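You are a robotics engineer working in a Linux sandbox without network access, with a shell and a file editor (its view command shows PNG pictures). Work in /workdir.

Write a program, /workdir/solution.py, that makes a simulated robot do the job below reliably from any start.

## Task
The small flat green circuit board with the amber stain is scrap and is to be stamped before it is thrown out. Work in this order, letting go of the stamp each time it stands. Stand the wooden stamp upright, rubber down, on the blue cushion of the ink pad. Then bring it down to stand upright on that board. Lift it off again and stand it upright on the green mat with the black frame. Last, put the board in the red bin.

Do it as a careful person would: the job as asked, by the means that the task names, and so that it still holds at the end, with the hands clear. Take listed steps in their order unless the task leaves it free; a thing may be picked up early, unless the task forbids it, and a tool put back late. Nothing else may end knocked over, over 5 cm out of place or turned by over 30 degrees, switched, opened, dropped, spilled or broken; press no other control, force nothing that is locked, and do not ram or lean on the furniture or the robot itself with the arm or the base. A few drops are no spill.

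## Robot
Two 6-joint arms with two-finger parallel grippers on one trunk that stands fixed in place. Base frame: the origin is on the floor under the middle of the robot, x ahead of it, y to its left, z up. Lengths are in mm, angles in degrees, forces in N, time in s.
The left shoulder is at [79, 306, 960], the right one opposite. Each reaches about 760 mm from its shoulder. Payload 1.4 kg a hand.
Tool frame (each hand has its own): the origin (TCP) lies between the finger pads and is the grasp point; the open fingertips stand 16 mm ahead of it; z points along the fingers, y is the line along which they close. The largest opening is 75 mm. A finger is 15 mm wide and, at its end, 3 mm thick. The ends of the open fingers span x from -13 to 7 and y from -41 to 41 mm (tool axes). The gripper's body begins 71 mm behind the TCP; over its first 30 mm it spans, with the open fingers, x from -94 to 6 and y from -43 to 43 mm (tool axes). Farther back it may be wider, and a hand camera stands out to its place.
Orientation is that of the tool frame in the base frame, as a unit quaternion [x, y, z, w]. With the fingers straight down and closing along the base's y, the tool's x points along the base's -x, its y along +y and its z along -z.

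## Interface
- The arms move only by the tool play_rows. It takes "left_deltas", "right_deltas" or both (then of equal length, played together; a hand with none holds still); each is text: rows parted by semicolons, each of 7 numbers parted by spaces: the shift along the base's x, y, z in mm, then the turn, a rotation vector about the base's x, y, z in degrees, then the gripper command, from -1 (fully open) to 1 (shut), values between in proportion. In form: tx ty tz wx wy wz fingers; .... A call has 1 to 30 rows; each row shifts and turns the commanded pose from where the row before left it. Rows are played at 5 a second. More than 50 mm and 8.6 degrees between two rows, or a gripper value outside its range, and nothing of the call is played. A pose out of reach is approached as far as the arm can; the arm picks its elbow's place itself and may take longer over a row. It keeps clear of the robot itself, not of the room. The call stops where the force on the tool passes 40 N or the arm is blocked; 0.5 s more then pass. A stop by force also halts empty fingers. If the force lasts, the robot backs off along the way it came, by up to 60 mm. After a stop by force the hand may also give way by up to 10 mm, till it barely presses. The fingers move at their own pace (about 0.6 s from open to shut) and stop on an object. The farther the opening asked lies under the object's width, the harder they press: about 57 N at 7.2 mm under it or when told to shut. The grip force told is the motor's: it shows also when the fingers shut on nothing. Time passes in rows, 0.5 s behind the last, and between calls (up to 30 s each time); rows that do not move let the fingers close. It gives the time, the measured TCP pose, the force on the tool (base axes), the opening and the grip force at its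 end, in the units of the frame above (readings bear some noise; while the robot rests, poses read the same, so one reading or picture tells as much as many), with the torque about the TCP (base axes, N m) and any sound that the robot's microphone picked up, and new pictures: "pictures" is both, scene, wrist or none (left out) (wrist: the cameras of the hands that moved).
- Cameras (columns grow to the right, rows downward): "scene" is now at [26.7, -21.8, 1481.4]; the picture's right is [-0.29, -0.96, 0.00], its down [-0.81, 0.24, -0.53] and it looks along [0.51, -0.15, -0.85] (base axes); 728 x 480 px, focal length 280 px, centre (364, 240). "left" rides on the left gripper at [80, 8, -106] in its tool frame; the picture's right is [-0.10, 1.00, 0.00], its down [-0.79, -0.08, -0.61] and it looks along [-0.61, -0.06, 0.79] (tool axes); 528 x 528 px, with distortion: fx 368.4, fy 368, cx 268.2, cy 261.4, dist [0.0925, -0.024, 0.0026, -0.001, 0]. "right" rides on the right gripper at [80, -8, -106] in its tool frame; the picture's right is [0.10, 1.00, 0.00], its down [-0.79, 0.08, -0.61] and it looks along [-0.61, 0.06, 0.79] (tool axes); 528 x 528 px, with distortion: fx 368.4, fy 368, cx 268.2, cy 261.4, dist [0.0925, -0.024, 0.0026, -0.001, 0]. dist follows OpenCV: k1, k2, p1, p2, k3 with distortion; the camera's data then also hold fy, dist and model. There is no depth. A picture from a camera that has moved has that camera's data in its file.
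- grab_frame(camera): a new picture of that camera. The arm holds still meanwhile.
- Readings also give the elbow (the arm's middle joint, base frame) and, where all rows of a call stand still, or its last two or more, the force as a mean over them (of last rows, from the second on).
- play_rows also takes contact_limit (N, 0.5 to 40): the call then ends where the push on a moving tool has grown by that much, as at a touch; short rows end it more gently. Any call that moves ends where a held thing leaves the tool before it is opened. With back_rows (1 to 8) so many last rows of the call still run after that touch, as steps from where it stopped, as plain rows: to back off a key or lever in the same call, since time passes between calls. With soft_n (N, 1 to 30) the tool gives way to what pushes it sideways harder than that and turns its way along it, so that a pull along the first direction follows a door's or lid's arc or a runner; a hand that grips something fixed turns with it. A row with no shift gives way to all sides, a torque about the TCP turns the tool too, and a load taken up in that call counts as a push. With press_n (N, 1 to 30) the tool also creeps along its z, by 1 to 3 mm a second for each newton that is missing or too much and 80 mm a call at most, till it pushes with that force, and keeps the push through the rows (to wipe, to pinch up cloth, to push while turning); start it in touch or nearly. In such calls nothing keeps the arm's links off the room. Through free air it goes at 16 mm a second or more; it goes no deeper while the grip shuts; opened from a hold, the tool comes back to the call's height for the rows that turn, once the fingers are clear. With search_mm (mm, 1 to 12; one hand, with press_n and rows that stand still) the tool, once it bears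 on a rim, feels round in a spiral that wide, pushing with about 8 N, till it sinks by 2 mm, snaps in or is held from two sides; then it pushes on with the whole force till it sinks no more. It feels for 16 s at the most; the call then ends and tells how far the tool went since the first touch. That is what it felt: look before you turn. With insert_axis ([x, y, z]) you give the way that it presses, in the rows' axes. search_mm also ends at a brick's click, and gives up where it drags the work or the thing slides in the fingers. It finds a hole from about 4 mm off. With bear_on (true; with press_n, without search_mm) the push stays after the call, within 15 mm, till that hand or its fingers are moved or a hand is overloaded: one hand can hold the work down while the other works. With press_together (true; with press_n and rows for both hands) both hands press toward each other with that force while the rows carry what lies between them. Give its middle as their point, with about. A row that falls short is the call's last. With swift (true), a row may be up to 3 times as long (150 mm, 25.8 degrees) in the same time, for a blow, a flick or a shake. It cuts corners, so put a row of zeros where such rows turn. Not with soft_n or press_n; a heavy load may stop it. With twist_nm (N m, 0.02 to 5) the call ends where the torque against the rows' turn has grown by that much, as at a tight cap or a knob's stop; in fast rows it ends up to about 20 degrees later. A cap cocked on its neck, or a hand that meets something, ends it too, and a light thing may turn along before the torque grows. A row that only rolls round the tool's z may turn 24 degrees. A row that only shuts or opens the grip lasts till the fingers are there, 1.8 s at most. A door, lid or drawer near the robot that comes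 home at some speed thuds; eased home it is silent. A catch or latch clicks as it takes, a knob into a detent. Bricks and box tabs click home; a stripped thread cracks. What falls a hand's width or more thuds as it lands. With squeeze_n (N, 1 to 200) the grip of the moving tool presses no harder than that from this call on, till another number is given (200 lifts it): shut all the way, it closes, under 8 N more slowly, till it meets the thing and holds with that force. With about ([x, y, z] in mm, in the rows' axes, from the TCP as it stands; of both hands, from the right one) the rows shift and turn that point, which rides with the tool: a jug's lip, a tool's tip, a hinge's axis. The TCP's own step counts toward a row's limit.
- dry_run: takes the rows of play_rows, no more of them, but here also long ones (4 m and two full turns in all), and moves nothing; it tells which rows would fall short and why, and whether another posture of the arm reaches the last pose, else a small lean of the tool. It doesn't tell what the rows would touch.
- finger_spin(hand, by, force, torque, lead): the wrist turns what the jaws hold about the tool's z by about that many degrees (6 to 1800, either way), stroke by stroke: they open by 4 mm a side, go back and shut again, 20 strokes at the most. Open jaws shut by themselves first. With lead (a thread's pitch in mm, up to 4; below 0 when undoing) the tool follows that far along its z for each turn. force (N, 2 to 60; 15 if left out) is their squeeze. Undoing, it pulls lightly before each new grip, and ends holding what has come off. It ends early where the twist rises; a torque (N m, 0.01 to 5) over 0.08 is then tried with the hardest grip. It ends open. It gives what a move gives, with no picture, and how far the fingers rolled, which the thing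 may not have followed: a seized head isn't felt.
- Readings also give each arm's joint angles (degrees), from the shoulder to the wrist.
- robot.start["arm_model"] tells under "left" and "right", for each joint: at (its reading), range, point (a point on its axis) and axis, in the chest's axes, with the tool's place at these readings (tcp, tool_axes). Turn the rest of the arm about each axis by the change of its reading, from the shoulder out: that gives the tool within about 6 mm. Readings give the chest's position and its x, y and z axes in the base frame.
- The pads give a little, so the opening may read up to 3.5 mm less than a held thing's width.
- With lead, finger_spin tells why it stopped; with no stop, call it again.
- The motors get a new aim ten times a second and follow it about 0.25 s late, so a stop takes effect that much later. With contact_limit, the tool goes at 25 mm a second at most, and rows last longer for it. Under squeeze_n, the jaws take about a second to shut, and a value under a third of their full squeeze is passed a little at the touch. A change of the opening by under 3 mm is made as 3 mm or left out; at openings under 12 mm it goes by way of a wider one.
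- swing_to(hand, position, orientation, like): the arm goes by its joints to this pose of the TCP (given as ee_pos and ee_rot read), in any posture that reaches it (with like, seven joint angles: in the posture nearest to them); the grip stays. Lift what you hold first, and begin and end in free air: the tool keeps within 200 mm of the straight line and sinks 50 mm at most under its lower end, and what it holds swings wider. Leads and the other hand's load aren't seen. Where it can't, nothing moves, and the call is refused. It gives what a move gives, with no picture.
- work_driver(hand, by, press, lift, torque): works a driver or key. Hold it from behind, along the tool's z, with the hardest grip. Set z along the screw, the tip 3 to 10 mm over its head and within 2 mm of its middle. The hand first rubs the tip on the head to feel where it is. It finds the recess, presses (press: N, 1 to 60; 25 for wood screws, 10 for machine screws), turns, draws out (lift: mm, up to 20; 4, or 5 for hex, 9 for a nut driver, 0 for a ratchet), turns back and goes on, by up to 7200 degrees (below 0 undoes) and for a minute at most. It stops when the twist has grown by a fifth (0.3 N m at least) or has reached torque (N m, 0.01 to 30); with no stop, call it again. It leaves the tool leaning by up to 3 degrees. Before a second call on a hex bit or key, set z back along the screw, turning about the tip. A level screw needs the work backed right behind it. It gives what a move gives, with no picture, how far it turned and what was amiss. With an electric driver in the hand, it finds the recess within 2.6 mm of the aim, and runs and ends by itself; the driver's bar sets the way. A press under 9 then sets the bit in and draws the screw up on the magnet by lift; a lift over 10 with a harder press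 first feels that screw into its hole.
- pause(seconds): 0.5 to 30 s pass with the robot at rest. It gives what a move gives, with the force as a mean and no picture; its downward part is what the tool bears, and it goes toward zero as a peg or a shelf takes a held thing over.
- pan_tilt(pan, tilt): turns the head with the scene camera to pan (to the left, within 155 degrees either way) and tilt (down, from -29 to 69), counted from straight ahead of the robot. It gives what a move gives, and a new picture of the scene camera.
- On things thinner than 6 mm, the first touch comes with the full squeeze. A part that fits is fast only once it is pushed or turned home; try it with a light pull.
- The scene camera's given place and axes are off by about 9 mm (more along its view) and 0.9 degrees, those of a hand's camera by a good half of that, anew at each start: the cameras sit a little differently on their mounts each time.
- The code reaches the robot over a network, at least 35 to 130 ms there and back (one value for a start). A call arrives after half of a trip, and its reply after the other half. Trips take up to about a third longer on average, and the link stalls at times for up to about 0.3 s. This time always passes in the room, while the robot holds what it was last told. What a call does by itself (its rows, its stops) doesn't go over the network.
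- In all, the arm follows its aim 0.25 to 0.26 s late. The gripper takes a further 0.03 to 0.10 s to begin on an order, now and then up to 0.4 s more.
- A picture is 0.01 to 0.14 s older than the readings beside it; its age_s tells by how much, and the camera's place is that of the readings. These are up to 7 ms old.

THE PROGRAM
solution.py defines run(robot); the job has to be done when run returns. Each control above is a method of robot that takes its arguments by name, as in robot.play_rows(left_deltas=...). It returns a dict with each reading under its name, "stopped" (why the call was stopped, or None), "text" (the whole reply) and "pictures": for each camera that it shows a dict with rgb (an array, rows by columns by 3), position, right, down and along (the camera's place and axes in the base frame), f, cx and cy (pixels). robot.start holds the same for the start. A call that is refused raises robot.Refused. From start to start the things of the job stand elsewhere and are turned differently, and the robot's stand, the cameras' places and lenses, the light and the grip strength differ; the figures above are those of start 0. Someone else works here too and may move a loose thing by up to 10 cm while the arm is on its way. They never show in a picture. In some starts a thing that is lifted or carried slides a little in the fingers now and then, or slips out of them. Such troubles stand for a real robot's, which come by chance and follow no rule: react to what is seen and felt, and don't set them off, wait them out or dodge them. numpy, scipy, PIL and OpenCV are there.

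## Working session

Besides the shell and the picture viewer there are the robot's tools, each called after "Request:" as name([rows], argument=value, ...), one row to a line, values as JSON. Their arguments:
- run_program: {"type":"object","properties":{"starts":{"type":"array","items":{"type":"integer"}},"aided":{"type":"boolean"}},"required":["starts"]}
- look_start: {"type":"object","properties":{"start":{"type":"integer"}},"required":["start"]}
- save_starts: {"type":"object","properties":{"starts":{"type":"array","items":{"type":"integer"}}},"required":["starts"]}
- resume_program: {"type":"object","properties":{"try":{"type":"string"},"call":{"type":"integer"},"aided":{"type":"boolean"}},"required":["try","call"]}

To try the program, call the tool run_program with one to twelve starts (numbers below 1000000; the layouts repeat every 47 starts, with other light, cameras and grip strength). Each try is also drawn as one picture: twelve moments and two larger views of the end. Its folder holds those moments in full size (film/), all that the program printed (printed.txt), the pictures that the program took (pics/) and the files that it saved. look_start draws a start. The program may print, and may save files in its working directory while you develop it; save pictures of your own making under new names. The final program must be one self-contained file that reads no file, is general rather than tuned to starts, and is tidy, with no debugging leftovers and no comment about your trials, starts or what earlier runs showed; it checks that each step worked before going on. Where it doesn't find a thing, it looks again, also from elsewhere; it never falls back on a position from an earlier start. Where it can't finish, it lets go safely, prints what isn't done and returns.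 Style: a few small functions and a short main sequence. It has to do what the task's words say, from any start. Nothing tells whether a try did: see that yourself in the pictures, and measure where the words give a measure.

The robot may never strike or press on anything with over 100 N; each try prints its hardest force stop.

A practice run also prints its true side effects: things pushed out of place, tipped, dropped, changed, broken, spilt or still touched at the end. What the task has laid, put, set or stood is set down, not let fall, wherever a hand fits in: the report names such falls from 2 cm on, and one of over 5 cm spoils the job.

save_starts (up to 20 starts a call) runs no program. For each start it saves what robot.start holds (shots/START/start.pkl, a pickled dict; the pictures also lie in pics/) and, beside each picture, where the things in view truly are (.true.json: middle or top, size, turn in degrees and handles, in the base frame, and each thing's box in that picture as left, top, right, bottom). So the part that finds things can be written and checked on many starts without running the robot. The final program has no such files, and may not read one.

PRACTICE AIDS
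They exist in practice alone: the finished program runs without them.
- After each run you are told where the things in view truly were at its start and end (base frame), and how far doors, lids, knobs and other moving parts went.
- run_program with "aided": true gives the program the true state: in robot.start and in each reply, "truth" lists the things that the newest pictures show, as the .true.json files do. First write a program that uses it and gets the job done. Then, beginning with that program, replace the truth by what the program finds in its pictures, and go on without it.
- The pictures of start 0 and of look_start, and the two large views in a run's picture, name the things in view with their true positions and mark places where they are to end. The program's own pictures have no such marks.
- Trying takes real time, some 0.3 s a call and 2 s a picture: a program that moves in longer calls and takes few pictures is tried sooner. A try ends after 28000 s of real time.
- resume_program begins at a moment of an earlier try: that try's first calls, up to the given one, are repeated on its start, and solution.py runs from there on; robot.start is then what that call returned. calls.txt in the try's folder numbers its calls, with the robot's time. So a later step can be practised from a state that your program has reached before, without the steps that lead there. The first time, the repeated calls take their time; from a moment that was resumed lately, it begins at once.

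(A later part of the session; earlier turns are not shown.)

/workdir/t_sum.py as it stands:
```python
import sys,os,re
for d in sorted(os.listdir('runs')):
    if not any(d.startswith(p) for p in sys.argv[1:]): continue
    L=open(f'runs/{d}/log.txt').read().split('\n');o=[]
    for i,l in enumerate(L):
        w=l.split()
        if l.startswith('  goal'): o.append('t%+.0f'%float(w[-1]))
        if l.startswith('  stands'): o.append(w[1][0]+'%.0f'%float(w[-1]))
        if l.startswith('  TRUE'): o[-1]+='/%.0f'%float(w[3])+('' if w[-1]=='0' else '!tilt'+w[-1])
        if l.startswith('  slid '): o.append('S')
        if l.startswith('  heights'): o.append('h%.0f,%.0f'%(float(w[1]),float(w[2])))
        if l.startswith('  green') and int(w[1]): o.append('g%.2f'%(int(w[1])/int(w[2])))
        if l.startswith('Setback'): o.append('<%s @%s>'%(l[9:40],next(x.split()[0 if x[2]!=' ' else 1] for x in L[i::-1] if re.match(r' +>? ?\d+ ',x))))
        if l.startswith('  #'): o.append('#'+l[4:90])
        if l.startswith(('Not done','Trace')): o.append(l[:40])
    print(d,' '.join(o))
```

Request:
run_program(starts=[92,56,49,93,77,61,52,53], aided=true)

```text
start 92: the program ran to its end; ended at 409 s after 240 calls; force stops 0; side effects: none; picture: runs/033_start92/film.png
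truly, at the start (base frame, mm): rubber stamp middle [452.0, 480.0, 924.0], turned -111.0 degrees; ink pad top [553.0, 487.0, 899.0], turned 178.0 degrees; freshly soldered board middle [494.0, 99.0, 887.0], turned 113.0 degrees; cleaning jig middle [790.0, 100.0, 889.0], turned -90.0 degrees; red reject bin top [530.0, -144.0, 888.0], turned 79.0 degrees; red reject bin middle [530.0, -143.0, 907.0], turned 79.0 degrees; ink pad middle [552.0, 451.0, 893.0], turned 178.0 degrees
truly, at the end (base frame, mm): rubber stamp middle [501.0, 87.0, 929.0], turned -60.0 degrees; ink pad top [553.0, 487.0, 899.0], turned 178.0 degrees; freshly soldered board middle [496.0, 88.0, 887.0], turned 119.0 degrees; cleaning jig middle [790.0, 100.0, 889.0], turned -90.0 degrees; red reject bin top [530.0, -144.0, 888.0], turned 79.0 degrees; ink pad middle [552.0, 451.0, 893.0], turned 178.0 degrees
truly, parts that move: conveyor main switch turns from -45 (shut) to 45 (open) degrees: 45 at the start, 45 to 45 on the way, 45 at the end; green send button slides from 0 (shut) to 4 (open) mm: -0 at the start, -0 to -0 on the way, -0 at the end; red stop button slides from 0 (shut) to 4 (open) mm: -0 at the start, -0 to -0 on the way, -0 at the end; blue return button slides from 0 (shut) to 4 (open) mm: -0 at the start, -0 to -0 on the way, -0 at the end; feed rate dial turns from -45 (shut) to 45 (open) degrees: -45 at the start, -45 to -45 on the way, -45 at the end; bowl feeder switch turns from -12 (shut) to 12 (open) degrees: -12 at the start, -12 to -12 on the way, -12 at the end; hexagon socket turns from 0 (shut) to 360 (open) degrees: 0 at the start, 0 to 0 on the way, 0 at the end; driver spindle slides from 0 (shut) to 8 (open) mm: -0 at the start, -0 to -0 on the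 way, -0 at the end
Setback: the left arm stopped: out of reach.
Setback: the left arm stopped: stopped in row 10 (left hand): the held thing left the tool; the commanded pose is now the measured one.
Setback: the stamp is not where it was.
Setback: the stamp is not where it was.
Setback: the stamp is not where it was.
Not done: stand the stamp on the mat; put the board in the bin; leave the stamp on the mat.
end t 409.4 calls 240 cpu 70

start 56: the program ran to its end; ended at 303 s after 211 calls; force stops 0; side effects: none; picture: runs/033_start56/film.png
truly, at the start (base frame, mm): rubber stamp middle [623.0, 206.0, 924.0], turned 48.0 degrees; ink pad top [527.0, 40.0, 899.0], turned -57.0 degrees; freshly soldered board middle [524.0, -199.0, 887.0], turned 83.0 degrees; cleaning jig middle [790.0, -200.0, 889.0], turned -90.0 degrees; red reject bin middle [551.0, -445.0, 907.0], turned -157.0 degrees; ink pad middle [558.0, 60.0, 893.0], turned -57.0 degrees; route card middle [720.0, 250.0, 886.0], turned -90.0 degrees
truly, at the end (base frame, mm): rubber stamp middle [779.0, -201.0, 927.0], turned -90.0 degrees; ink pad top [528.0, 40.0, 899.0], turned -57.0 degrees; freshly soldered board middle [554.0, -444.0, 924.0], turned 21.0 degrees; cleaning jig middle [790.0, -200.0, 889.0], turned -90.0 degrees; red reject bin top [558.0, -446.0, 888.0], turned -159.0 degrees; red reject bin middle [557.0, -446.0, 907.0], turned -159.0 degrees
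truly, parts that move: conveyor main switch turns from -45 (shut) to 45 (open) degrees: 45 at the start, 45 to 45 on the way, 45 at the end; green send button slides from 0 (shut) to 4 (open) mm: -0 at the start, -0 to -0 on the way, -0 at the end; red stop button slides from 0 (shut) to 4 (open) mm: -0 at the start, -0 to -0 on the way, -0 at the end; blue return button slides from 0 (shut) to 4 (open) mm: -0 at the start, -0 to -0 on the way, -0 at the end; bowl feeder switch turns from -12 (shut) to 12 (open) degrees: -12 at the start, -12 to -12 on the way, -12 at the end; feed rate dial turns from -45 (shut) to 45 (open) degrees: -45 at the start, -45 to -45 on the way, -45 at the end; hexagon socket turns from 0 (shut) to 360 (open) degrees: 0 at the start, 0 to 0 on the way, 0 at the end; driver spindle slides from 0 (shut) to 8 (open) mm: -0 at the start, -0 to -0 on the way, -0 at the end
Done.
end t 303.1 calls 211 cpu 39

start 49: the program ran to its end; ended at 306 s after 209 calls; force stops 0; side effects: none; picture: runs/033_start49/film.png
truly, at the start (base frame, mm): rubber stamp middle [655.0, 135.0, 924.0], turned 57.0 degrees; ink pad top [535.0, -34.0, 899.0], turned -92.0 degrees; freshly soldered board middle [531.0, -200.0, 887.0], turned -58.0 degrees; cleaning jig middle [790.0, -200.0, 889.0], turned -90.0 degrees; red reject bin middle [576.0, -465.0, 907.0], turned -177.0 degrees; ink pad middle [571.0, -35.0, 893.0], turned -92.0 degrees; route card middle [720.0, 250.0, 886.0], turned -90.0 degrees
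truly, at the end (base frame, mm): rubber stamp middle [777.0, -231.0, 927.0], turned 121.0 degrees; ink pad top [535.0, -34.0, 899.0], turned -92.0 degrees; freshly soldered board middle [582.0, -461.0, 924.0], turned 2.0 degrees; cleaning jig middle [790.0, -200.0, 889.0], turned -90.0 degrees; red reject bin middle [583.0, -466.0, 907.0], turned -179.0 degrees
truly, parts that move: conveyor main switch turns from -45 (shut) to 45 (open) degrees: 45 at the start, 45 to 45 on the way, 45 at the end; bowl feeder switch turns from -12 (shut) to 12 (open) degrees: -12 at the start, -12 to -12 on the way, -12 at the end; feed rate dial turns from -45 (shut) to 45 (open) degrees: -45 at the start, -45 to -45 on the way, -45 at the end; green send button slides from 0 (shut) to 4 (open) mm: -0 at the start, -0 to -0 on the way, -0 at the end; hexagon socket turns from 0 (shut) to 360 (open) degrees: 0 at the start, 0 to 0 on the way, 0 at the end; driver spindle slides from 0 (shut) to 8 (open) mm: -0 at the start, -0 to -0 on the way, -0 at the end
Done.
end t 305.6 calls 209 cpu 31

start 93: the program ran to its end; ended at 360 s after 240 calls; force stops 0; side effects: none; picture: runs/033_start93/film.png
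truly, at the start (base frame, mm): rubber stamp middle [499.0, 314.0, 924.0], turned -17.0 degrees; ink pad top [579.0, 75.0, 899.0], turned -3.0 degrees; freshly soldered board middle [580.0, -124.0, 887.0], turned 128.0 degrees; cleaning jig middle [740.0, -50.0, 889.0], turned -90.0 degrees; red reject bin middle [484.0, -387.0, 907.0], turned 161.0 degrees; ink pad middle [581.0, 111.0, 893.0], turned -3.0 degrees; route card middle [670.0, 400.0, 886.0], turned -90.0 degrees; grey screw dish middle [710.0, -280.0, 892.0], turned -90.0 degrees; hexagon socket middle [705.0, -381.0, 916.0], turned to 0.0 degrees (shut 0.0, open 360.0); driver spindle middle [705.0, -405.0, 916.0], slid to -0.0 (shut 0.0, open 8.0); antistatic brush middle [690.0, 135.0, 902.0], turned -80.0 degrees
truly, at the end (base frame, mm): rubber stamp middle [724.0, -85.0, 927.0], turned -97.0 degrees; ink pad top [579.0, 75.0, 899.0], turned -3.0 degrees; freshly soldered board middle [504.0, -391.0, 925.0], turned 159.0 degrees; cleaning jig middle [740.0, -50.0, 889.0], turned -90.0 degrees; red reject bin middle [507.0, -384.0, 907.0], turned 162.0 degrees
truly, parts that move: hexagon socket turns from 0 (shut) to 360 (open) degrees: 0 at the start, 0 to 0 on the way, 0 at the end; driver spindle slides from 0 (shut) to 8 (open) mm: -0 at the start, -0 to -0 on the way, -0 at the end; feed rate dial turns from -45 (shut) to 45 (open) degrees: -45 at the start, -45 to -45 on the way, -45 at the end; bowl feeder switch turns from -12 (shut) to 12 (open) degrees: -12 at the start, -12 to -12 on the way, -12 at the end; conveyor main switch turns from -45 (shut) to 45 (open) degrees: 45 at the start, 45 to 45 on the way, 45 at the end; green send button slides from 0 (shut) to 4 (open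) mm: -0 at the start, -0 to -0 on the way, -0 at the end; red stop button slides from 0 (shut) to 4 (open) mm: -0 at the start, -0 to -0 on the way, -0 at the end; blue return button slides from 0 (shut) to 4 (open) mm: -0 at the start, -0 to -0 on the way, -0 at the end
Setback: the right arm stopped: stopped in row 10 (right hand): the held thing left the tool; the commanded pose is now the measured one.
Setback: the board is not where it was.
Done.
end t 360.0 calls 240 cpu 48

start 77: the program ran to its end; ended at 357 s after 223 calls; force stops 0; side effects: none; picture: runs/033_start77/film.png
truly, at the start (base frame, mm): rubber stamp middle [496.0, 276.0, 924.0], turned 104.0 degrees; ink pad top [392.0, 148.0, 899.0], turned -172.0 degrees; freshly soldered board middle [486.0, -52.0, 887.0], turned -169.0 degrees; cleaning jig middle [690.0, -50.0, 889.0], turned -90.0 degrees; red reject bin top [475.0, -211.0, 888.0], turned -90.0 degrees; red reject bin middle [475.0, -213.0, 907.0], turned -90.0 degrees; ink pad middle [397.0, 112.0, 893.0], turned -172.0 degrees; route card middle [620.0, 400.0, 886.0], turned -90.0 degrees; antistatic brush middle [585.0, 180.0, 902.0], turned -80.0 degrees; hexagon socket middle [655.0, -381.0, 916.0], turned to 0.0 degrees (shut 0.0, open 360.0); driver spindle middle [655.0, -405.0, 916.0], slid to -0.0 (shut 0.0, open 8.0); grey screw dish middle [660.0, -280.0, 892.0], turned -90.0 degrees; amber standoff driver middle [673.0, -520.0, 913.0], turned -180.0 degrees
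truly, at the end (base frame, mm): rubber stamp middle [698.0, -48.0, 927.0], turned 2.0 degrees; ink pad top [392.0, 148.0, 899.0], turned -172.0 degrees; freshly soldered board middle [487.0, -211.0, 924.0], turned -94.0 degrees; cleaning jig middle [690.0, -50.0, 889.0], turned -90.0 degrees; red reject bin top [490.0, -208.0, 888.0], turned -93.0 degrees
truly, parts that move: hexagon socket turns from 0 (shut) to 360 (open) degrees: 0 at the start, 0 to 0 on the way, 0 at the end; driver spindle slides from 0 (shut) to 8 (open) mm: -0 at the start, -0 to -0 on the way, -0 at the end; conveyor main switch turns from -45 (shut) to 45 (open) degrees: 45 at the start, 45 to 45 on the way, 45 at the end; bowl feeder switch turns from -12 (shut) to 12 (open) degrees: -12 at the start, -12 to -12 on the way, -12 at the end; green send button slides from 0 (shut) to 4 (open) mm: -0 at the start, -0 to -0 on the way, -0 at the end; feed rate dial turns from -45 (shut) to 45 (open) degrees: -45 at the start, -45 to -45 on the way, -45 at the end; red stop button slides from 0 (shut) to 4 (open) mm: -0 at the start, -0 to -0 on the way, -0 at the end; blue return button slides from 0 (shut) to 4 (open) mm: -0 at the start, -0 to -0 on the way, -0 at the end
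Done.
end t 356.5 calls 223 cpu 48

start 61: the program ran to its end; ended at 323 s after 209 calls; force stops 0; side effects: none; picture: runs/033_start61/film.png
truly, at the start (base frame, mm): rubber stamp middle [550.0, 256.0, 924.0], turned 97.0 degrees; ink pad top [369.0, 123.0, 899.0], turned -4.0 degrees; freshly soldered board middle [398.0, 8.0, 887.0], turned -177.0 degrees; cleaning jig middle [690.0, -100.0, 889.0], turned -90.0 degrees; red reject bin top [418.0, -198.0, 888.0], turned -21.0 degrees; red reject bin middle [419.0, -199.0, 907.0], turned -21.0 degrees; ink pad middle [371.0, 159.0, 893.0], turned -4.0 degrees; route card middle [620.0, 350.0, 886.0], turned -90.0 degrees; hexagon socket middle [655.0, -431.0, 916.0], turned to 0.0 degrees (shut 0.0, open 360.0); grey screw dish middle [660.0, -330.0, 892.0], turned -90.0 degrees; driver spindle middle [655.0, -455.0, 916.0], slid to -0.0 (shut 0.0, open 8.0); antistatic brush middle [640.0, 220.0, 902.0], turned -80.0 degrees; amber standoff driver middle [673.0, -570.0, 913.0], turned -180.0 degrees
truly, at the end (base frame, mm): rubber stamp middle [696.0, -100.0, 927.0], turned 0.0 degrees; ink pad top [369.0, 123.0, 899.0], turned -3.0 degrees; freshly soldered board middle [407.0, -196.0, 924.0], turned 160.0 degrees; cleaning jig middle [690.0, -100.0, 889.0], turned -90.0 degrees; red reject bin top [417.0, -201.0, 888.0], turned -20.0 degrees
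truly, parts that move: hexagon socket turns from 0 (shut) to 360 (open) degrees: 0 at the start, 0 to 0 on the way, 0 at the end; driver spindle slides from 0 (shut) to 8 (open) mm: -0 at the start, -0 to -0 on the way, -0 at the end; conveyor main switch turns from -45 (shut) to 45 (open) degrees: 45 at the start, 45 to 45 on the way, 45 at the end; green send button slides from 0 (shut) to 4 (open) mm: -0 at the start, -0 to -0 on the way, -0 at the end; bowl feeder switch turns from -12 (shut) to 12 (open) degrees: -12 at the start, -12 to -12 on the way, -12 at the end; red stop button slides from 0 (shut) to 4 (open) mm: -0 at the start, -0 to -0 on the way, -0 at the end; feed rate dial turns from -45 (shut) to 45 (open) degrees: -45 at the start, -45 to -45 on the way, -45 at the end; blue return button slides from 0 (shut) to 4 (open) mm: -0 at the start, -0 to -0 on the way, -0 at the end
Done.
end t 322.9 calls 209 cpu 38

start 52: the program ran to its end; ended at 322 s after 227 calls; force stops 0; side effects: none; picture: runs/033_start52/film.png
truly, at the start (base frame, mm): rubber stamp middle [429.0, 181.0, 924.0], turned -27.0 degrees; ink pad top [433.0, 43.0, 899.0], turned 176.0 degrees; freshly soldered board middle [400.0, -188.0, 887.0], turned 60.0 degrees; cleaning jig middle [690.0, -300.0, 889.0], turned -90.0 degrees; red reject bin top [400.0, -557.0, 888.0], turned -107.0 degrees; red reject bin middle [400.0, -558.0, 907.0], turned -107.0 degrees; route card middle [620.0, 150.0, 886.0], turned -90.0 degrees; ink pad middle [431.0, 7.0, 893.0], turned 176.0 degrees; grey screw dish middle [660.0, -530.0, 892.0], turned -90.0 degrees; antistatic brush middle [590.0, -70.0, 902.0], turned -80.0 degrees; hexagon socket middle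 [655.0, -631.0, 916.0], turned to 0.0 degrees (shut 0.0, open 360.0)
truly, at the end (base frame, mm): rubber stamp middle [691.0, -309.0, 927.0], turned 92.0 degrees; ink pad top [433.0, 43.0, 899.0], turned 176.0 degrees; freshly soldered board middle [410.0, -540.0, 925.0], turned -108.0 degrees; cleaning jig middle [690.0, -300.0, 889.0], turned -90.0 degrees; red reject bin top [405.0, -559.0, 888.0], turned -108.0 degrees; red reject bin middle [405.0, -561.0, 907.0], turned -108.0 degrees
truly, parts that move: hexagon socket turns from 0 (shut) to 360 (open) degrees: 0 at the start, 0 to 0 on the way, 0 at the end; conveyor main switch turns from -45 (shut) to 45 (open) degrees: 45 at the start, 45 to 45 on the way, 45 at the end; blue return button slides from 0 (shut) to 4 (open) mm: -0 at the start, -0 to -0 on the way, -0 at the end; red stop button slides from 0 (shut) to 4 (open) mm: -0 at the start, -0 to -0 on the way, -0 at the end; green send button slides from 0 (shut) to 4 (open) mm: -0 at the start, -0 to -0 on the way, -0 at the end; bowl feeder switch turns from -12 (shut) to 12 (open) degrees: -12 at the start, -12 to -12 on the way, -12 at the end; feed rate dial turns from -45 (shut) to 45 (open) degrees: -45 at the start, -45 to -45 on the way, -45 at the end; driver spindle slides from 0 (shut) to 8 (open) mm: -0 at the start, -0 to -0 on the way, -0 at the end
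Setback: the right arm stopped: out of reach.
Done.
end t 321.7 calls 226 cpu 30

start 53: the program ran to its end; ended at 347 s after 220 calls; force stops 0; side effects: none; picture: runs/033_start53/film.png
truly, at the start (base frame, mm): rubber stamp middle [527.0, 335.0, 924.0], turned -23.0 degrees; ink pad top [543.0, 113.0, 899.0], turned 90.0 degrees; freshly soldered board middle [431.0, -64.0, 887.0], turned 39.0 degrees; cleaning jig middle [690.0, -100.0, 889.0], turned -90.0 degrees; red reject bin top [463.0, -267.0, 888.0], turned 118.0 degrees; red reject bin middle [462.0, -266.0, 907.0], turned 118.0 degrees; route card middle [620.0, 350.0, 886.0], turned -90.0 degrees; ink pad middle [507.0, 113.0, 893.0], turned 90.0 degrees; hexagon socket middle [655.0, -431.0, 916.0], turned to 0.0 degrees (shut 0.0, open 360.0); grey screw dish middle [660.0, -330.0, 892.0], turned -90.0 degrees; driver spindle middle [655.0, -455.0, 916.0], slid to -0.0 (shut 0.0, open 8.0); antistatic brush middle [640.0, 194.0, 902.0], turned -80.0 degrees; amber standoff driver middle [673.0, -570.0, 913.0], turned -180.0 degrees
truly, at the end (base frame, mm): rubber stamp middle [690.0, -105.0, 927.0], turned -121.0 degrees; ink pad top [543.0, 113.0, 899.0], turned 90.0 degrees; freshly soldered board middle [463.0, -267.0, 924.0], turned 120.0 degrees; cleaning jig middle [690.0, -100.0, 889.0], turned -90.0 degrees; red reject bin middle [469.0, -266.0, 907.0], turned 119.0 degrees
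truly, parts that move: hexagon socket turns from 0 (shut) to 360 (open) degrees: 0 at the start, 0 to 0 on the way, 0 at the end; driver spindle slides from 0 (shut) to 8 (open) mm: -0 at the start, -0 to -0 on the way, -0 at the end; feed rate dial turns from -45 (shut) to 45 (open) degrees: -45 at the start, -45 to -45 on the way, -45 at the end; conveyor main switch turns from -45 (shut) to 45 (open) degrees: 45 at the start, 45 to 45 on the way, 45 at the end; green send button slides from 0 (shut) to 4 (open) mm: -0 at the start, -0 to -0 on the way, -0 at the end; red stop button slides from 0 (shut) to 4 (open) mm: -0 at the start, -0 to -0 on the way, -0 at the end; blue return button slides from 0 (shut) to 4 (open) mm: -0 at the start, -0 to -0 on the way, -0 at the end; bowl feeder switch turns from -12 (shut) to 12 (open) degrees: -12 at the start, -12 to -12 on the way, -12 at the end
Done.
end t 346.7 calls 220 cpu 46
```

```bash
cd /workdir && python3 t_sum.py 033
```

```text
033_start49 t+3 c3/9 t+0 b29/29 t-7 m11/11 S S h-5,-4 g0.46 m11/11
033_start52 t+0 c11/13 t-2 b24/25 t-8 m35/35 S S h-8,-5 #220 play_rows None right hand out of reach, approached as far as the arm can: row 6 (r <the right arm stopped: out of r @220> #222 play_rows None right hand out of reach, approached as far as the arm can: row 2 (r g0.28 m35/35
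033_start53 t+1 c10/11 t-0 b27/30 t-8 m23/24 S S S h-7,-2 g0.58 m23/24
033_start56 t+1 c5/13 t-0 b25/28 t-2 m25/26 S S h-8,-1 g0.44 m26/26
033_start61 t+3 c12/11 t-1 b32/32 t-11 m14/16 S h-6,-2 g0.68 m19/16
033_start77 t+1 c12/13 t+0 b28/28 t-2 m12/13 S S S h-0,1 g0.56 m11/13
033_start92 t-0 c11/12 t-5 b23/29 #105 play_rows None left hand out of reach, approached as far as the arm can: row 2 (ro <the left arm stopped: out of re @105> #134 play_rows stopped in row 10 (left hand): the held thing left the tool; the command <the left arm stopped: stopped i @134> t-0 b22/31 <the stamp is not where it was. @204> <the stamp is not where it was. @217> <the stamp is not where it was. @234> Not done: stand the stamp on the mat; pu
033_start93 t+2 c9/12 t+0 b17/25 #109 play_rows stopped in row 10 (right hand): the held thing left the tool; the comman <the right arm stopped: stopped  @109> t+12 m15/15 <the board is not where it was. @153> S S h-6,2 g0.51 m14/15
```

```bash
cd /workdir && wc -l src/*.py && cat src/a_geom.py src/b_see.py
```

```text
  143 src/a_geom.py
  283 src/b_see.py
  376 src/c_arm.py
  140 src/d_stamp.py
  231 src/e_board.py
   24 src/f_run.py
   23 src/y_drop.py
    9 src/y_lie.py
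   74 src/z_debug.py
 1303 total
"""Stamp the scrap board and put it in the red bin. Lengths in mm, angles in degrees."""
from contextlib import suppress
from itertools import islice, product, repeat

import cv2
import numpy as np
from scipy.ndimage import binary_dilation, map_coordinates
from scipy.optimize import least_squares
from scipy.spatial.transform import Rotation

inv, norm = np.linalg.inv, np.linalg.norm
BENCH = 885.0
OPEN = 75.0


class Trouble(Exception):
    """A step did not work out; the job takes a new look and tries it again."""


# ---------------------------------------------------------------- poses: 4 x 4 matrices, or arrays of them

def shift(x=0.0, y=0.0, z=0.0):
    v = np.stack(np.broadcast_arrays(x, y, z), -1)
    T = np.tile(np.eye(4), v.shape[:-1] + (1, 1))
    T[..., :3, 3] = v
    return T


def turn(x=0.0, y=0.0, z=0.0):
    """The pose of a rotation vector."""
    v = np.stack(np.broadcast_arrays(x, y, z), -1)
    T = np.tile(np.eye(4), v.shape[:-1] + (1, 1))
    T[..., :3, :3] = Rotation.from_rotvec(v.reshape(-1, 3), degrees=True).as_matrix().reshape(v.shape + (3,))
    return T


def aim(azimuth, tilt):
    """Fingers down and closing level, then tilted forward toward the azimuth; the camera trails behind."""
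    return turn(z=azimuth) @ turn(y=180 - np.asarray(tilt))


def nudged(T, d):
    """T shifted by d[:3] and turned about its own origin by d[3:], both in base axes."""
    out = turn(*d[3:]) @ T
    out[..., :3, 3] = T[:3, 3] + np.transpose(d[:3])
    return out


def step(A, B):
    """The nudge that takes pose A to pose B."""
    return np.r_[B[:3, 3] - A[:3, 3], Rotation.from_matrix(B[:3, :3] @ A[:3, :3].T).as_rotvec(degrees=True)]


def apply(T, points):
    return np.asarray(points, float) @ np.swapaxes(T[..., :3, :3], -1, -2) + T[..., None, :3, 3]


def yaw_of(T):
    return np.degrees(np.arctan2(T[..., 1, 0], T[..., 0, 0]))


def lean_of(T):
    return np.degrees(np.arccos(T[..., 2, 2].clip(-1, 1)))


def toppled(T):
    return lean_of(T) > 45


def wrap(angle, period=360):
    return (angle + period / 2) % period - period / 2


def distance(A, B):
    return norm(A[..., :2, 3] - B[..., :2, 3], axis=-1)


def agree(A, B, reach, angle=10):
    """Whether a thing seen at A, if seen at all, is still where it was at B."""
    return A is not None and distance(A, B) < reach and abs(wrap(yaw_of(A) - yaw_of(B))) < angle


def risk(margin, scale):
    """A cost that is 1 where a margin is used up, and dies away as it grows."""
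    return np.exp(np.clip(-margin / scale, -50, 50))


def grid(*axes):
    """All combinations of the axes' values, as one array for each axis."""
    return np.array(list(product(*axes)), float).T


# ---------------------------------------------------------------- shapes: lists of convex parts

def box(xs, ys, zs):
    return grid(xs, ys, zs).T


def rounded(length, width, low, high, r=2.5):
    return np.vstack([box((-x, x), (-y, y), (low + dz, high - dz))
                      for x, y, dz in ((length - r, width - r, 0), (length, width - r, r), (length - r, width, r))])


def lathe(*profile):
    a = np.radians(np.arange(0, 360, 20))
    return np.vstack([np.c_[r * np.cos(a), r * np.sin(a), z + 0 * a] for r, z in profile])


SHAPES = {
    'cushion': [box((-50.2, 50.2), (-31.2, 31.2), (14,))],
    'board': [box((-80, 80), (-50, 50), (2.4, 4))],
    'mat': [box((-120, 120), (-90, 90), (0, 3))],
    'bin': [np.vstack([box((-78, 78), (-49, 49), (0,)), box((-78,), (-49, 49), (30,)),
                       box((-19, 78), (-49, 49), (44,))]),
            box((-19, 85), (-53, 53), (41.6, 44))],
    'stamp': [rounded(31.2, 15.2, 10, 17.3),
              lathe((8.8, 17), (7, 36)),
              lathe((7, 36), (10.8, 48), (15, 56), (16, 63), (12.3, 72.4), (0, 78.8))],
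}
# The stamp's wood reaches further down only till it is inked, and a white label covers most of one long side.
BLOCK = rounded(31.2, 15.6, 4, 17.3)
LABEL = box((-26, 26), (16,), (0, 15))
RUBBER = box((-30, 30), (-15, 15), (0,))
# Where the stamp may stand on a thing: half length, half width, height. On the mat, that is inside its frame.
SURFACES = {'cushion': (50, 31, 14), 'board': (80, 50, 4), 'mat': (82, 52, 3)}
# Hue range, least saturation, and the mix of channels that falls off at the thing's outline.
COLOURS = {
    'stamp': (12, 35, 0.2, (1, 0, -1)),
    'cushion': (205, 240, 0.25, (-1, 0, 1)),
    'board': (37, 157, 0.15, (0, 1, -1)),
    'mat': (157, 195, 0.14, (-1, 1, 0)),
    'bin': (-15, 12, 0.30, (1, -1, 0)),
}
TOPPLED = shift(z=16) @ turn(x=90)


def hand_shape(opening):
    """The two fingers and the gripper's body, in the tool frame."""
    finger = np.array([(6, 0, 16), (-2, 0, 16), (6, 3, 16), (-14, 0, 3), (7, 21, -50), (7, 0, -70),
                       (-75, 0, -60), (-75, 18, -70), (7, 21, -70)], float) + (0, opening / 2, 0)
    return [finger, finger * (1, -1, 1), box((-94, 8), (-50, 50), (-100, -61))]


# ---------------------------------------------------------------- seeing

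EDGE_TRIM = 3.0


class Eye:
    """What has been learnt about a camera's pose error: a twist and a height, with their covariance."""

    def __init__(self, twist, height):
        self.error = np.zeros(4)
        self.cov = np.diag([twist, twist, twist, height]) ** 2.0

    def true(self, read, more=0.0):
        e = self.error + more
        return shift(z=e[3]) @ read @ turn(*e[:3])

    def read(self, true):
        return shift(z=-self.error[3]) @ true @ turn(*-self.error[:3])


class View:
    """A picture, white-balanced on the bench, from a camera at `mount` on a carrier read at `carrier`."""

    def __init__(self, picture, eye, carrier=None, mount=np.eye(4)):
        self.eye, self.mount, self.close = eye, mount, carrier is not None
        self.carrier = camera_pose(picture) if carrier is None else carrier
        self.K = np.array([[picture['f'], 0, picture['cx']], [0, picture.get('fy', picture['f']), picture['cy']],
                           [0, 0, 1]])
        self.dist = np.array(picture.get('dist', np.zeros(5)), float)
        rgb = cv2.GaussianBlur(picture['rgb'].astype(np.float32), (0, 0), 0.7)
        pale = rgb[rgb.min(2) >= 0.7 * rgb.max(2)]
        self.rgb = rgb / np.median(pale[pale.sum(1) >= 0.75 * np.percentile(pale.sum(1), 97)], 0).clip(1)
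        self.hsv = cv2.cvtColor(self.rgb, cv2.COLOR_RGB2HSV)
        self.hidden = np.ones(rgb.shape[:2], bool)
        self.hidden[3:-3, 3:-3] = False

    def pose(self, more=0.0):
        return self.eye.true(self.carrier, more) @ self.mount

    def pixels(self, points):
        p = apply(inv(self.pose()), points)
        xy = p[:, :2] / p[:, 2:].clip(5)
        r2 = (xy ** 2).sum(1, keepdims=True).clip(0, 1.5)
        xy = xy * (1 + self.dist[0] * r2 + self.dist[1] * r2 ** 2)
        return xy * self.K.diagonal()[:2] + self.K[:2, 2]

    def rays(self, pixels):
        """Pixels as points on the undistorted image plane at distance 1."""
        return cv2.undistortPoints(np.reshape(pixels, (-1, 1, 2)).astype(float), self.K, self.dist)[:, 0]

    def at_height(self, pixel, z):
        T = self.pose()
        ray = T[:3, :3] @ np.r_[self.rays(pixel)[0], 1]
        return T[:3, 3] + ray * (z - T[2, 3]) / min(ray[2], -0.01)

    def draw(self, shape, T, grow=0):
        mask = np.zeros(self.hidden.shape, np.uint8)
        for part in shape:
            hull = cv2.convexHull((self.pixels(apply(T, part)) * 8).clip(-1e5, 1e5).astype(np.int32))
            cv2.fillConvexPoly(mask, hull, 1, shift=3)
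        return cv2.dilate(mask, np.ones((2 * grow + 1,) * 2)) > 0

    def coloured(self, name):
        low, high, saturation, _ = COLOURS[name]
        h, s, v = cv2.split(self.hsv)
        if name == 'stamp':  # shaded wood takes on the green of what it stands on; bright yellow is the stain
            high, s = np.where(v < 0.7, 54, high), s * (s < 0.78)
        mask = ((h - low) % 360 < high - low) & (s > saturation) & (s * v > 0.08)
        return cv2.medianBlur(mask.astype(np.uint8), 3) > 0 if name == 'stamp' else cv2.morphologyEx(mask.astype(np.uint8), cv2.MORPH_OPEN, np.ones((3, 3))) > 0


def camera_pose(picture):
    T = shift(*picture['position'])
    T[:3, :3] = Rotation.from_matrix(np.c_[picture['right'], picture['down'], picture['along']]).as_matrix()
    return T


def outline(view, name, mask):
    """The mask filled in, and rays through its visible outline, set to a fraction of a pixel."""
    disc = cv2.getStructuringElement(cv2.MORPH_ELLIPSE, (2 * int(mask.sum() ** 0.5 / 7) + 1,) * 2)
    closed = cv2.morphologyEx(mask.astype(np.uint8), cv2.MORPH_CLOSE, disc) if name == 'stamp' else mask
    contours = cv2.findContours(closed.astype(np.uint8), cv2.RETR_EXTERNAL, cv2.CHAIN_APPROX_NONE)[0]
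    if name != 'stamp':
        contours = [cv2.convexHull(np.vstack(contours))]
    filled = cv2.drawContours(np.zeros(mask.shape, np.uint8), contours, -1, 1, -1)
    p = np.vstack(cv2.findContours(filled, cv2.RETR_EXTERNAL, cv2.CHAIN_APPROX_NONE)[0])[:, 0]
    p = p[(cv2.dilate(mask.astype(np.uint8), np.ones((3, 3))) > view.hidden)[p[:, 1], p[:, 0]]]
    p = p[::len(p) // 200 + 1]
    smooth = cv2.GaussianBlur(filled.astype(np.float32), (0, 0), 2)
    n = -np.stack(np.gradient(smooth)[::-1], -1)[p[:, 1], p[:, 0]]
    n /= norm(n, axis=1, keepdims=True) + 1e-9
    s = np.arange(-3, 3.6, 0.5)
    line = p[:, None] + n[:, None] * s[:, None]
    profile = map_coordinates(view.rgb @ COLOURS[name][3], line.transpose(2, 0, 1)[::-1], order=1, mode='nearest')
    fall = (-np.diff(profile)).clip(0) ** 2
    p = p + n * (fall @ (s[1:] - 0.25) / (fall.sum(1) + 1e-9))[:, None]
    sharpness = fall.max(1, initial=0) ** 0.5
    p = p[sharpness > max(0.009, 0.5 * (name == 'stamp') * np.percentile(np.r_[sharpness, 0], 75))]
    return filled > 0, view.rays(p) if len(p) >= 20 else None


def outline_gaps(shape, T, rays):
    """How far outside of the shape's silhouette each ray passes; T is the shape's pose from the camera."""
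    gaps = []
    for part in shape:
        p = apply(T, part)
        p = p[:, :2] / p[:, 2:].clip(5)
        hull = p[cv2.convexHull(p.astype(np.float32), returnPoints=False)[:, 0]]
        side = np.roll(hull, -1, 0) - hull
        n = side[:, ::-1] * (1, -1) / (norm(side, axis=1, keepdims=True) + 1e-12)
        gaps.append((rays @ n.T - (hull * n).sum(1)).max(1))
    return np.min(gaps, 0)


def bare_faces(T):
    """The stamp's long side that a camera sees, and its rubber if that shows too; T is its pose from the camera."""
    _, y, z, _ = inv(T)[:, 3]
    return [LABEL * (1, np.sign(y), 1), RUBBER][:1 + (z < 0)]


def fit(view, name, rays, start, spread, learn=False, first=(0, 0, 0), rough=0.2):
    """The pose near `start` whose silhouette follows the rays, its cost, and what it teaches about the camera."""
    root = np.linalg.cholesky(inv(view.eye.cov)).T
    focal, fixed = view.K[0, 0], inv(view.pose())
    x = np.r_[first, np.zeros(7 if learn else 3)]

    def residuals(x, soft, weight):
        T = (inv(view.pose(x[6:])) if learn else fixed) @ nudged(start, x[:6])
        gaps = outline_gaps(SHAPES[name], T, rays)
        if name == 'stamp':
            for other in (np.minimum(gaps, outline_gaps([BLOCK], T, rays)),
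                          *(outline_gaps([face], T, rays) for face in bare_faces(T))):
                gaps = np.where(abs(other) < abs(gaps), other, gaps)
        gaps = np.sign(gaps) * soft * np.sqrt(np.log1p((gaps * focal / soft) ** 2) * weight / len(rays))
        if not learn:
            return np.r_[gaps, x / spread]
        # No picture shows the camera's twist about the vertical, so that is held near zero.
        return np.r_[gaps, x[:6] / spread, root @ x[6:], view.carrier[2, :3] @ (view.eye.error + x[6:])[:3] / 2.5]

    for stage in ((rough * focal * norm(rays.std(0)) + 3, 2), (3, 10), (1, 40)):
        result = least_squares(residuals, x, args=stage, x_scale=3.0, max_nfev=30, ftol=1e-4)
        x = result.x
    lesson = (x[6:], inv(result.jac.T @ result.jac)[6:, 6:]) if learn else (0.0, view.eye.cov)
    view.cost = result.cost
    return nudged(start, x[:6]), result.cost, lesson


def overlap(view, name, T, mask):
    """How well the thing's silhouette and the mask agree. The stamp's label may be any colour; its rubber is dark."""
    model, shown = view.draw(SHAPES[name], T), ~view.hidden
    if name == 'stamp':
        label, *rubber = (view.draw([face], T) for face in bare_faces(inv(view.pose()) @ T))
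        mask = mask | label & model & (view.hsv[..., 2] > 0.5)
        for face in rubber:
            model, mask = model | face, mask & ~face | face & (view.hsv[..., 2] < 0.5)
    return (model & mask & shown).sum() / max(((model | mask) & shown).sum(), 1)


def patches(view, name, height, near, within):
    """Masks of the thing's colour that may be the thing, each with the spot on the bench where it lies."""
    size = np.ptp(np.vstack(SHAPES[name]), axis=0)
    _, labels, stats, centres = cv2.connectedComponentsWithStats(view.coloured(name).astype(np.uint8))
    spots = {i: view.at_height(centres[i], height + size[2] / 2) for i in np.argsort(-stats[:, 4])
             if i and stats[i, 4] >= 12}
    spots = {i: spot for i, spot in spots.items() if (abs(spot[:2] - near) < within).all()}
    while spots:
        first, spot = next(iter(spots.items()))
        group = [i for i in spots if norm(spots[i] - spot) < 0.6 * size.max() + 35]
        mask = np.isin(labels, group)
        spots = {i: s for i, s in spots.items() if i not in group}
        full = (view.draw(SHAPES[name], shift(*spot[:2], height)) & ~view.hidden).sum()
        if 0.2 * full < mask.sum() < 2.2 * full:
            yield mask, view.at_height(np.argwhere(mask).mean(0)[::-1], height + size[2] / 2)


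def trial_poses(view, name, mask, spot, height):
    """The likeliest ways in which the thing may rest with its middle over the spot."""
    middle = np.vstack(SHAPES[name])[:, 2].max() * 0.45
    for rest in (np.eye(4), TOPPLED)[:1 + (name == 'stamp')]:
        yaws = np.arange(0, 360 if name == 'bin' or rest is TOPPLED else 180, 20)
        poses = shift(*spot[:2], height) @ turn(z=yaws) @ shift(*-rest[:2, 2] * middle) @ rest
        yield from sorted(poses, key=lambda T: -overlap(view, name, T, mask))[:len(poses) // 4]


def find(view, name, guess=None, height=BENCH):
    """The pose of a thing at rest, anywhere on the bench or near the guess; None where it isn't seen."""
    near, within = ((595, 0), (305, 720)) if guess is None else (guess[:2, 3], 220)
    spread = np.array([60, 60, 5, 3, 3, 60] if name == 'stamp' else [60, 60, 0.5, 0.2, 0.2, 60])
    found = []
    for mask, spot in patches(view, name, height, near, within):
        mask, rays = outline(view, name, mask)
        if rays is None:
            continue
        starts = [*trial_poses(view, name, mask, spot, height), *[guess] * (guess is not None)]
        fits = [fit(view, name, rays, start, spread, view.close and name != 'stamp') for start in starts]
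        T, _, lesson = min(fits, key=lambda f: f[1] + lean_of(f[0]) / 18
                           + (0 if guess is None else distance(f[0], guess) / 15))
        score = overlap(view, name, view.pose() @ inv(view.pose(lesson[0])) @ T, mask)
        found.append((score - 0.13 * toppled(T), T, lesson))  # other things pass more easily for a toppled stamp
    score, T, lesson = max(found, key=lambda f: f[0], default=(0, None, None))
    view.last = score
    if score < (0.75 if view.close and name != 'stamp' else 0.55):
        return None
    view.eye.error, view.eye.cov = view.eye.error + lesson[0], lesson[1]
    if guess is not None and name in SURFACES and (T[:3, 0] @ guess[:3, 0]) < 0:
        T = T @ turn(z=180)
    return T


def offset(view, name, T, mask):
    """The shift that gives the thing's silhouette about the middle and the size of the mask."""
    model = view.draw(SHAPES[name], T) & ~view.hidden
    depth = apply(inv(view.pose()) @ T, np.vstack(SHAPES[name]))[:, 2].mean()
    old, new = (np.r_[view.rays(np.argwhere(m).mean(0)[::-1])[0], 1] * depth for m in (model, mask & ~view.hidden))
    return view.pose()[:3, :3] @ (new * np.clip(model.sum() / mask.sum(), 0.6, 1.6) ** 0.5 - old)


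def track(view, name, guess, spread):
    """The pose of a thing that should be within `spread` of the guess; None where it isn't."""
    coloured, expected = view.coloured(name) & ~view.hidden, view.draw(SHAPES[name], guess, int(view.K[0, 0] / 25))
    labels = cv2.connectedComponents(coloured.astype(np.uint8))[1]
    hits = np.bincount(labels[coloured & expected], minlength=1)
    if hits.max() < 20 or (expected & ~view.hidden).sum() < 20:
        return None
    mask, rays = outline(view, name, np.isin(labels, np.flatnonzero(hits > 0.03 * hits.max())))
    if rays is None:
        return None
    fits = [fit(view, name, rays, guess, np.array(spread), first=first, rough=rough)
            for first, rough in product(((0, 0, 0), offset(view, name, guess, mask)), (0, 0.2))]
    T, view.cost, _ = min(fits, key=lambda f: f[1])
    mask &= view.draw(SHAPES[name], T, int(view.K[0, 0] / 15))  # the background may be of a like colour
    view.last = overlap(view, name, T, mask)
    return T if overlap(view, name, T, mask) > 0.55 else None


def bare_bench(view):
    """Where the picture shows the pale top of the bench."""
    bare = (view.hsv[..., 1] < 0.17) & (view.hsv[..., 2] > 0.62)
    return cv2.morphologyEx(bare.astype(np.uint8), cv2.MORPH_CLOSE, np.ones((3, 3))) > 0


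def sample(view, image, x, y):
    """The image's values at these places on the bench; nan where they are out of sight."""
    points = np.stack(np.broadcast_arrays(x, y, BENCH), -1)
    pixels = view.pixels(points.reshape(-1, 3))
    values = map_coordinates(np.where(view.hidden, np.nan, image), pixels.T[::-1], order=1, cval=np.nan)
    return values.reshape(points.shape[:-1])


def front_edge(view, xs, ys):
    """The x of the bench's front edge, at those of the ys where bare bench is seen to begin behind its dark trim."""
    light = sample(view, view.hsv[..., 2], xs, ys[:, None])
    bare = sample(view, bare_bench(view), xs, ys[:, None]) > 0.5
    begins = np.array([bare[:, i + 2:i + 14].all(1) & (light[:, i - 8:i - 2] < 0.55).any(1) & ~bare[:, i - 2]
                       for i in range(8, len(xs) - 14)]).T
    edges = np.full(len(ys), np.nan)
    for row in np.flatnonzero(begins.any(1)):
        i = begins[row].argmax() + 8
        edges[row] = xs[i - 2 + np.nan_to_num(np.diff(light[row, i - 2:i + 8])).argmax()] - EDGE_TRIM
    return edges[np.isfinite(edges)]


def camera_mount(views):
    """A hand camera's true place on its gripper, from where the two dark fingertips show in its pictures."""
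    view, tips = views[0], np.array([(4.5, -39, 16), (4.5, 39, 16)])
    dark = np.all([(v.hsv[..., 2] < 0.55) & (np.ptp(v.rgb, axis=2) < 0.12) for v in views], 0)
    seen = []
    for u, v in view.pixels(apply(view.eye.true(view.carrier), tips)).astype(int):
        labels = cv2.connectedComponents(dark[v - 35:v + 35, u - 35:u + 35].astype(np.uint8))[1]
        rows, columns = np.nonzero(labels == np.bincount(labels[-1], minlength=2)[1:].argmax() + 1)
        if len(rows) == 0 or rows.min() == 0:
            return None
        seen.append((u - 35 + columns[rows < rows.min() + 4].mean(), v - 35 + rows.min()))

    def gaps(d):
        p = apply(inv(shift(*d) @ view.mount), tips)
        return np.r_[(p[:, :2] / p[:, 2:] - view.rays(seen)).ravel() * view.K[0, 0], d / 6]

    result = least_squares(gaps, np.zeros(3))
    view.last = result.x, result.cost, np.array(seen).ravel()
    return shift(*result.x) @ view.mount if result.cost < 6 else None
```

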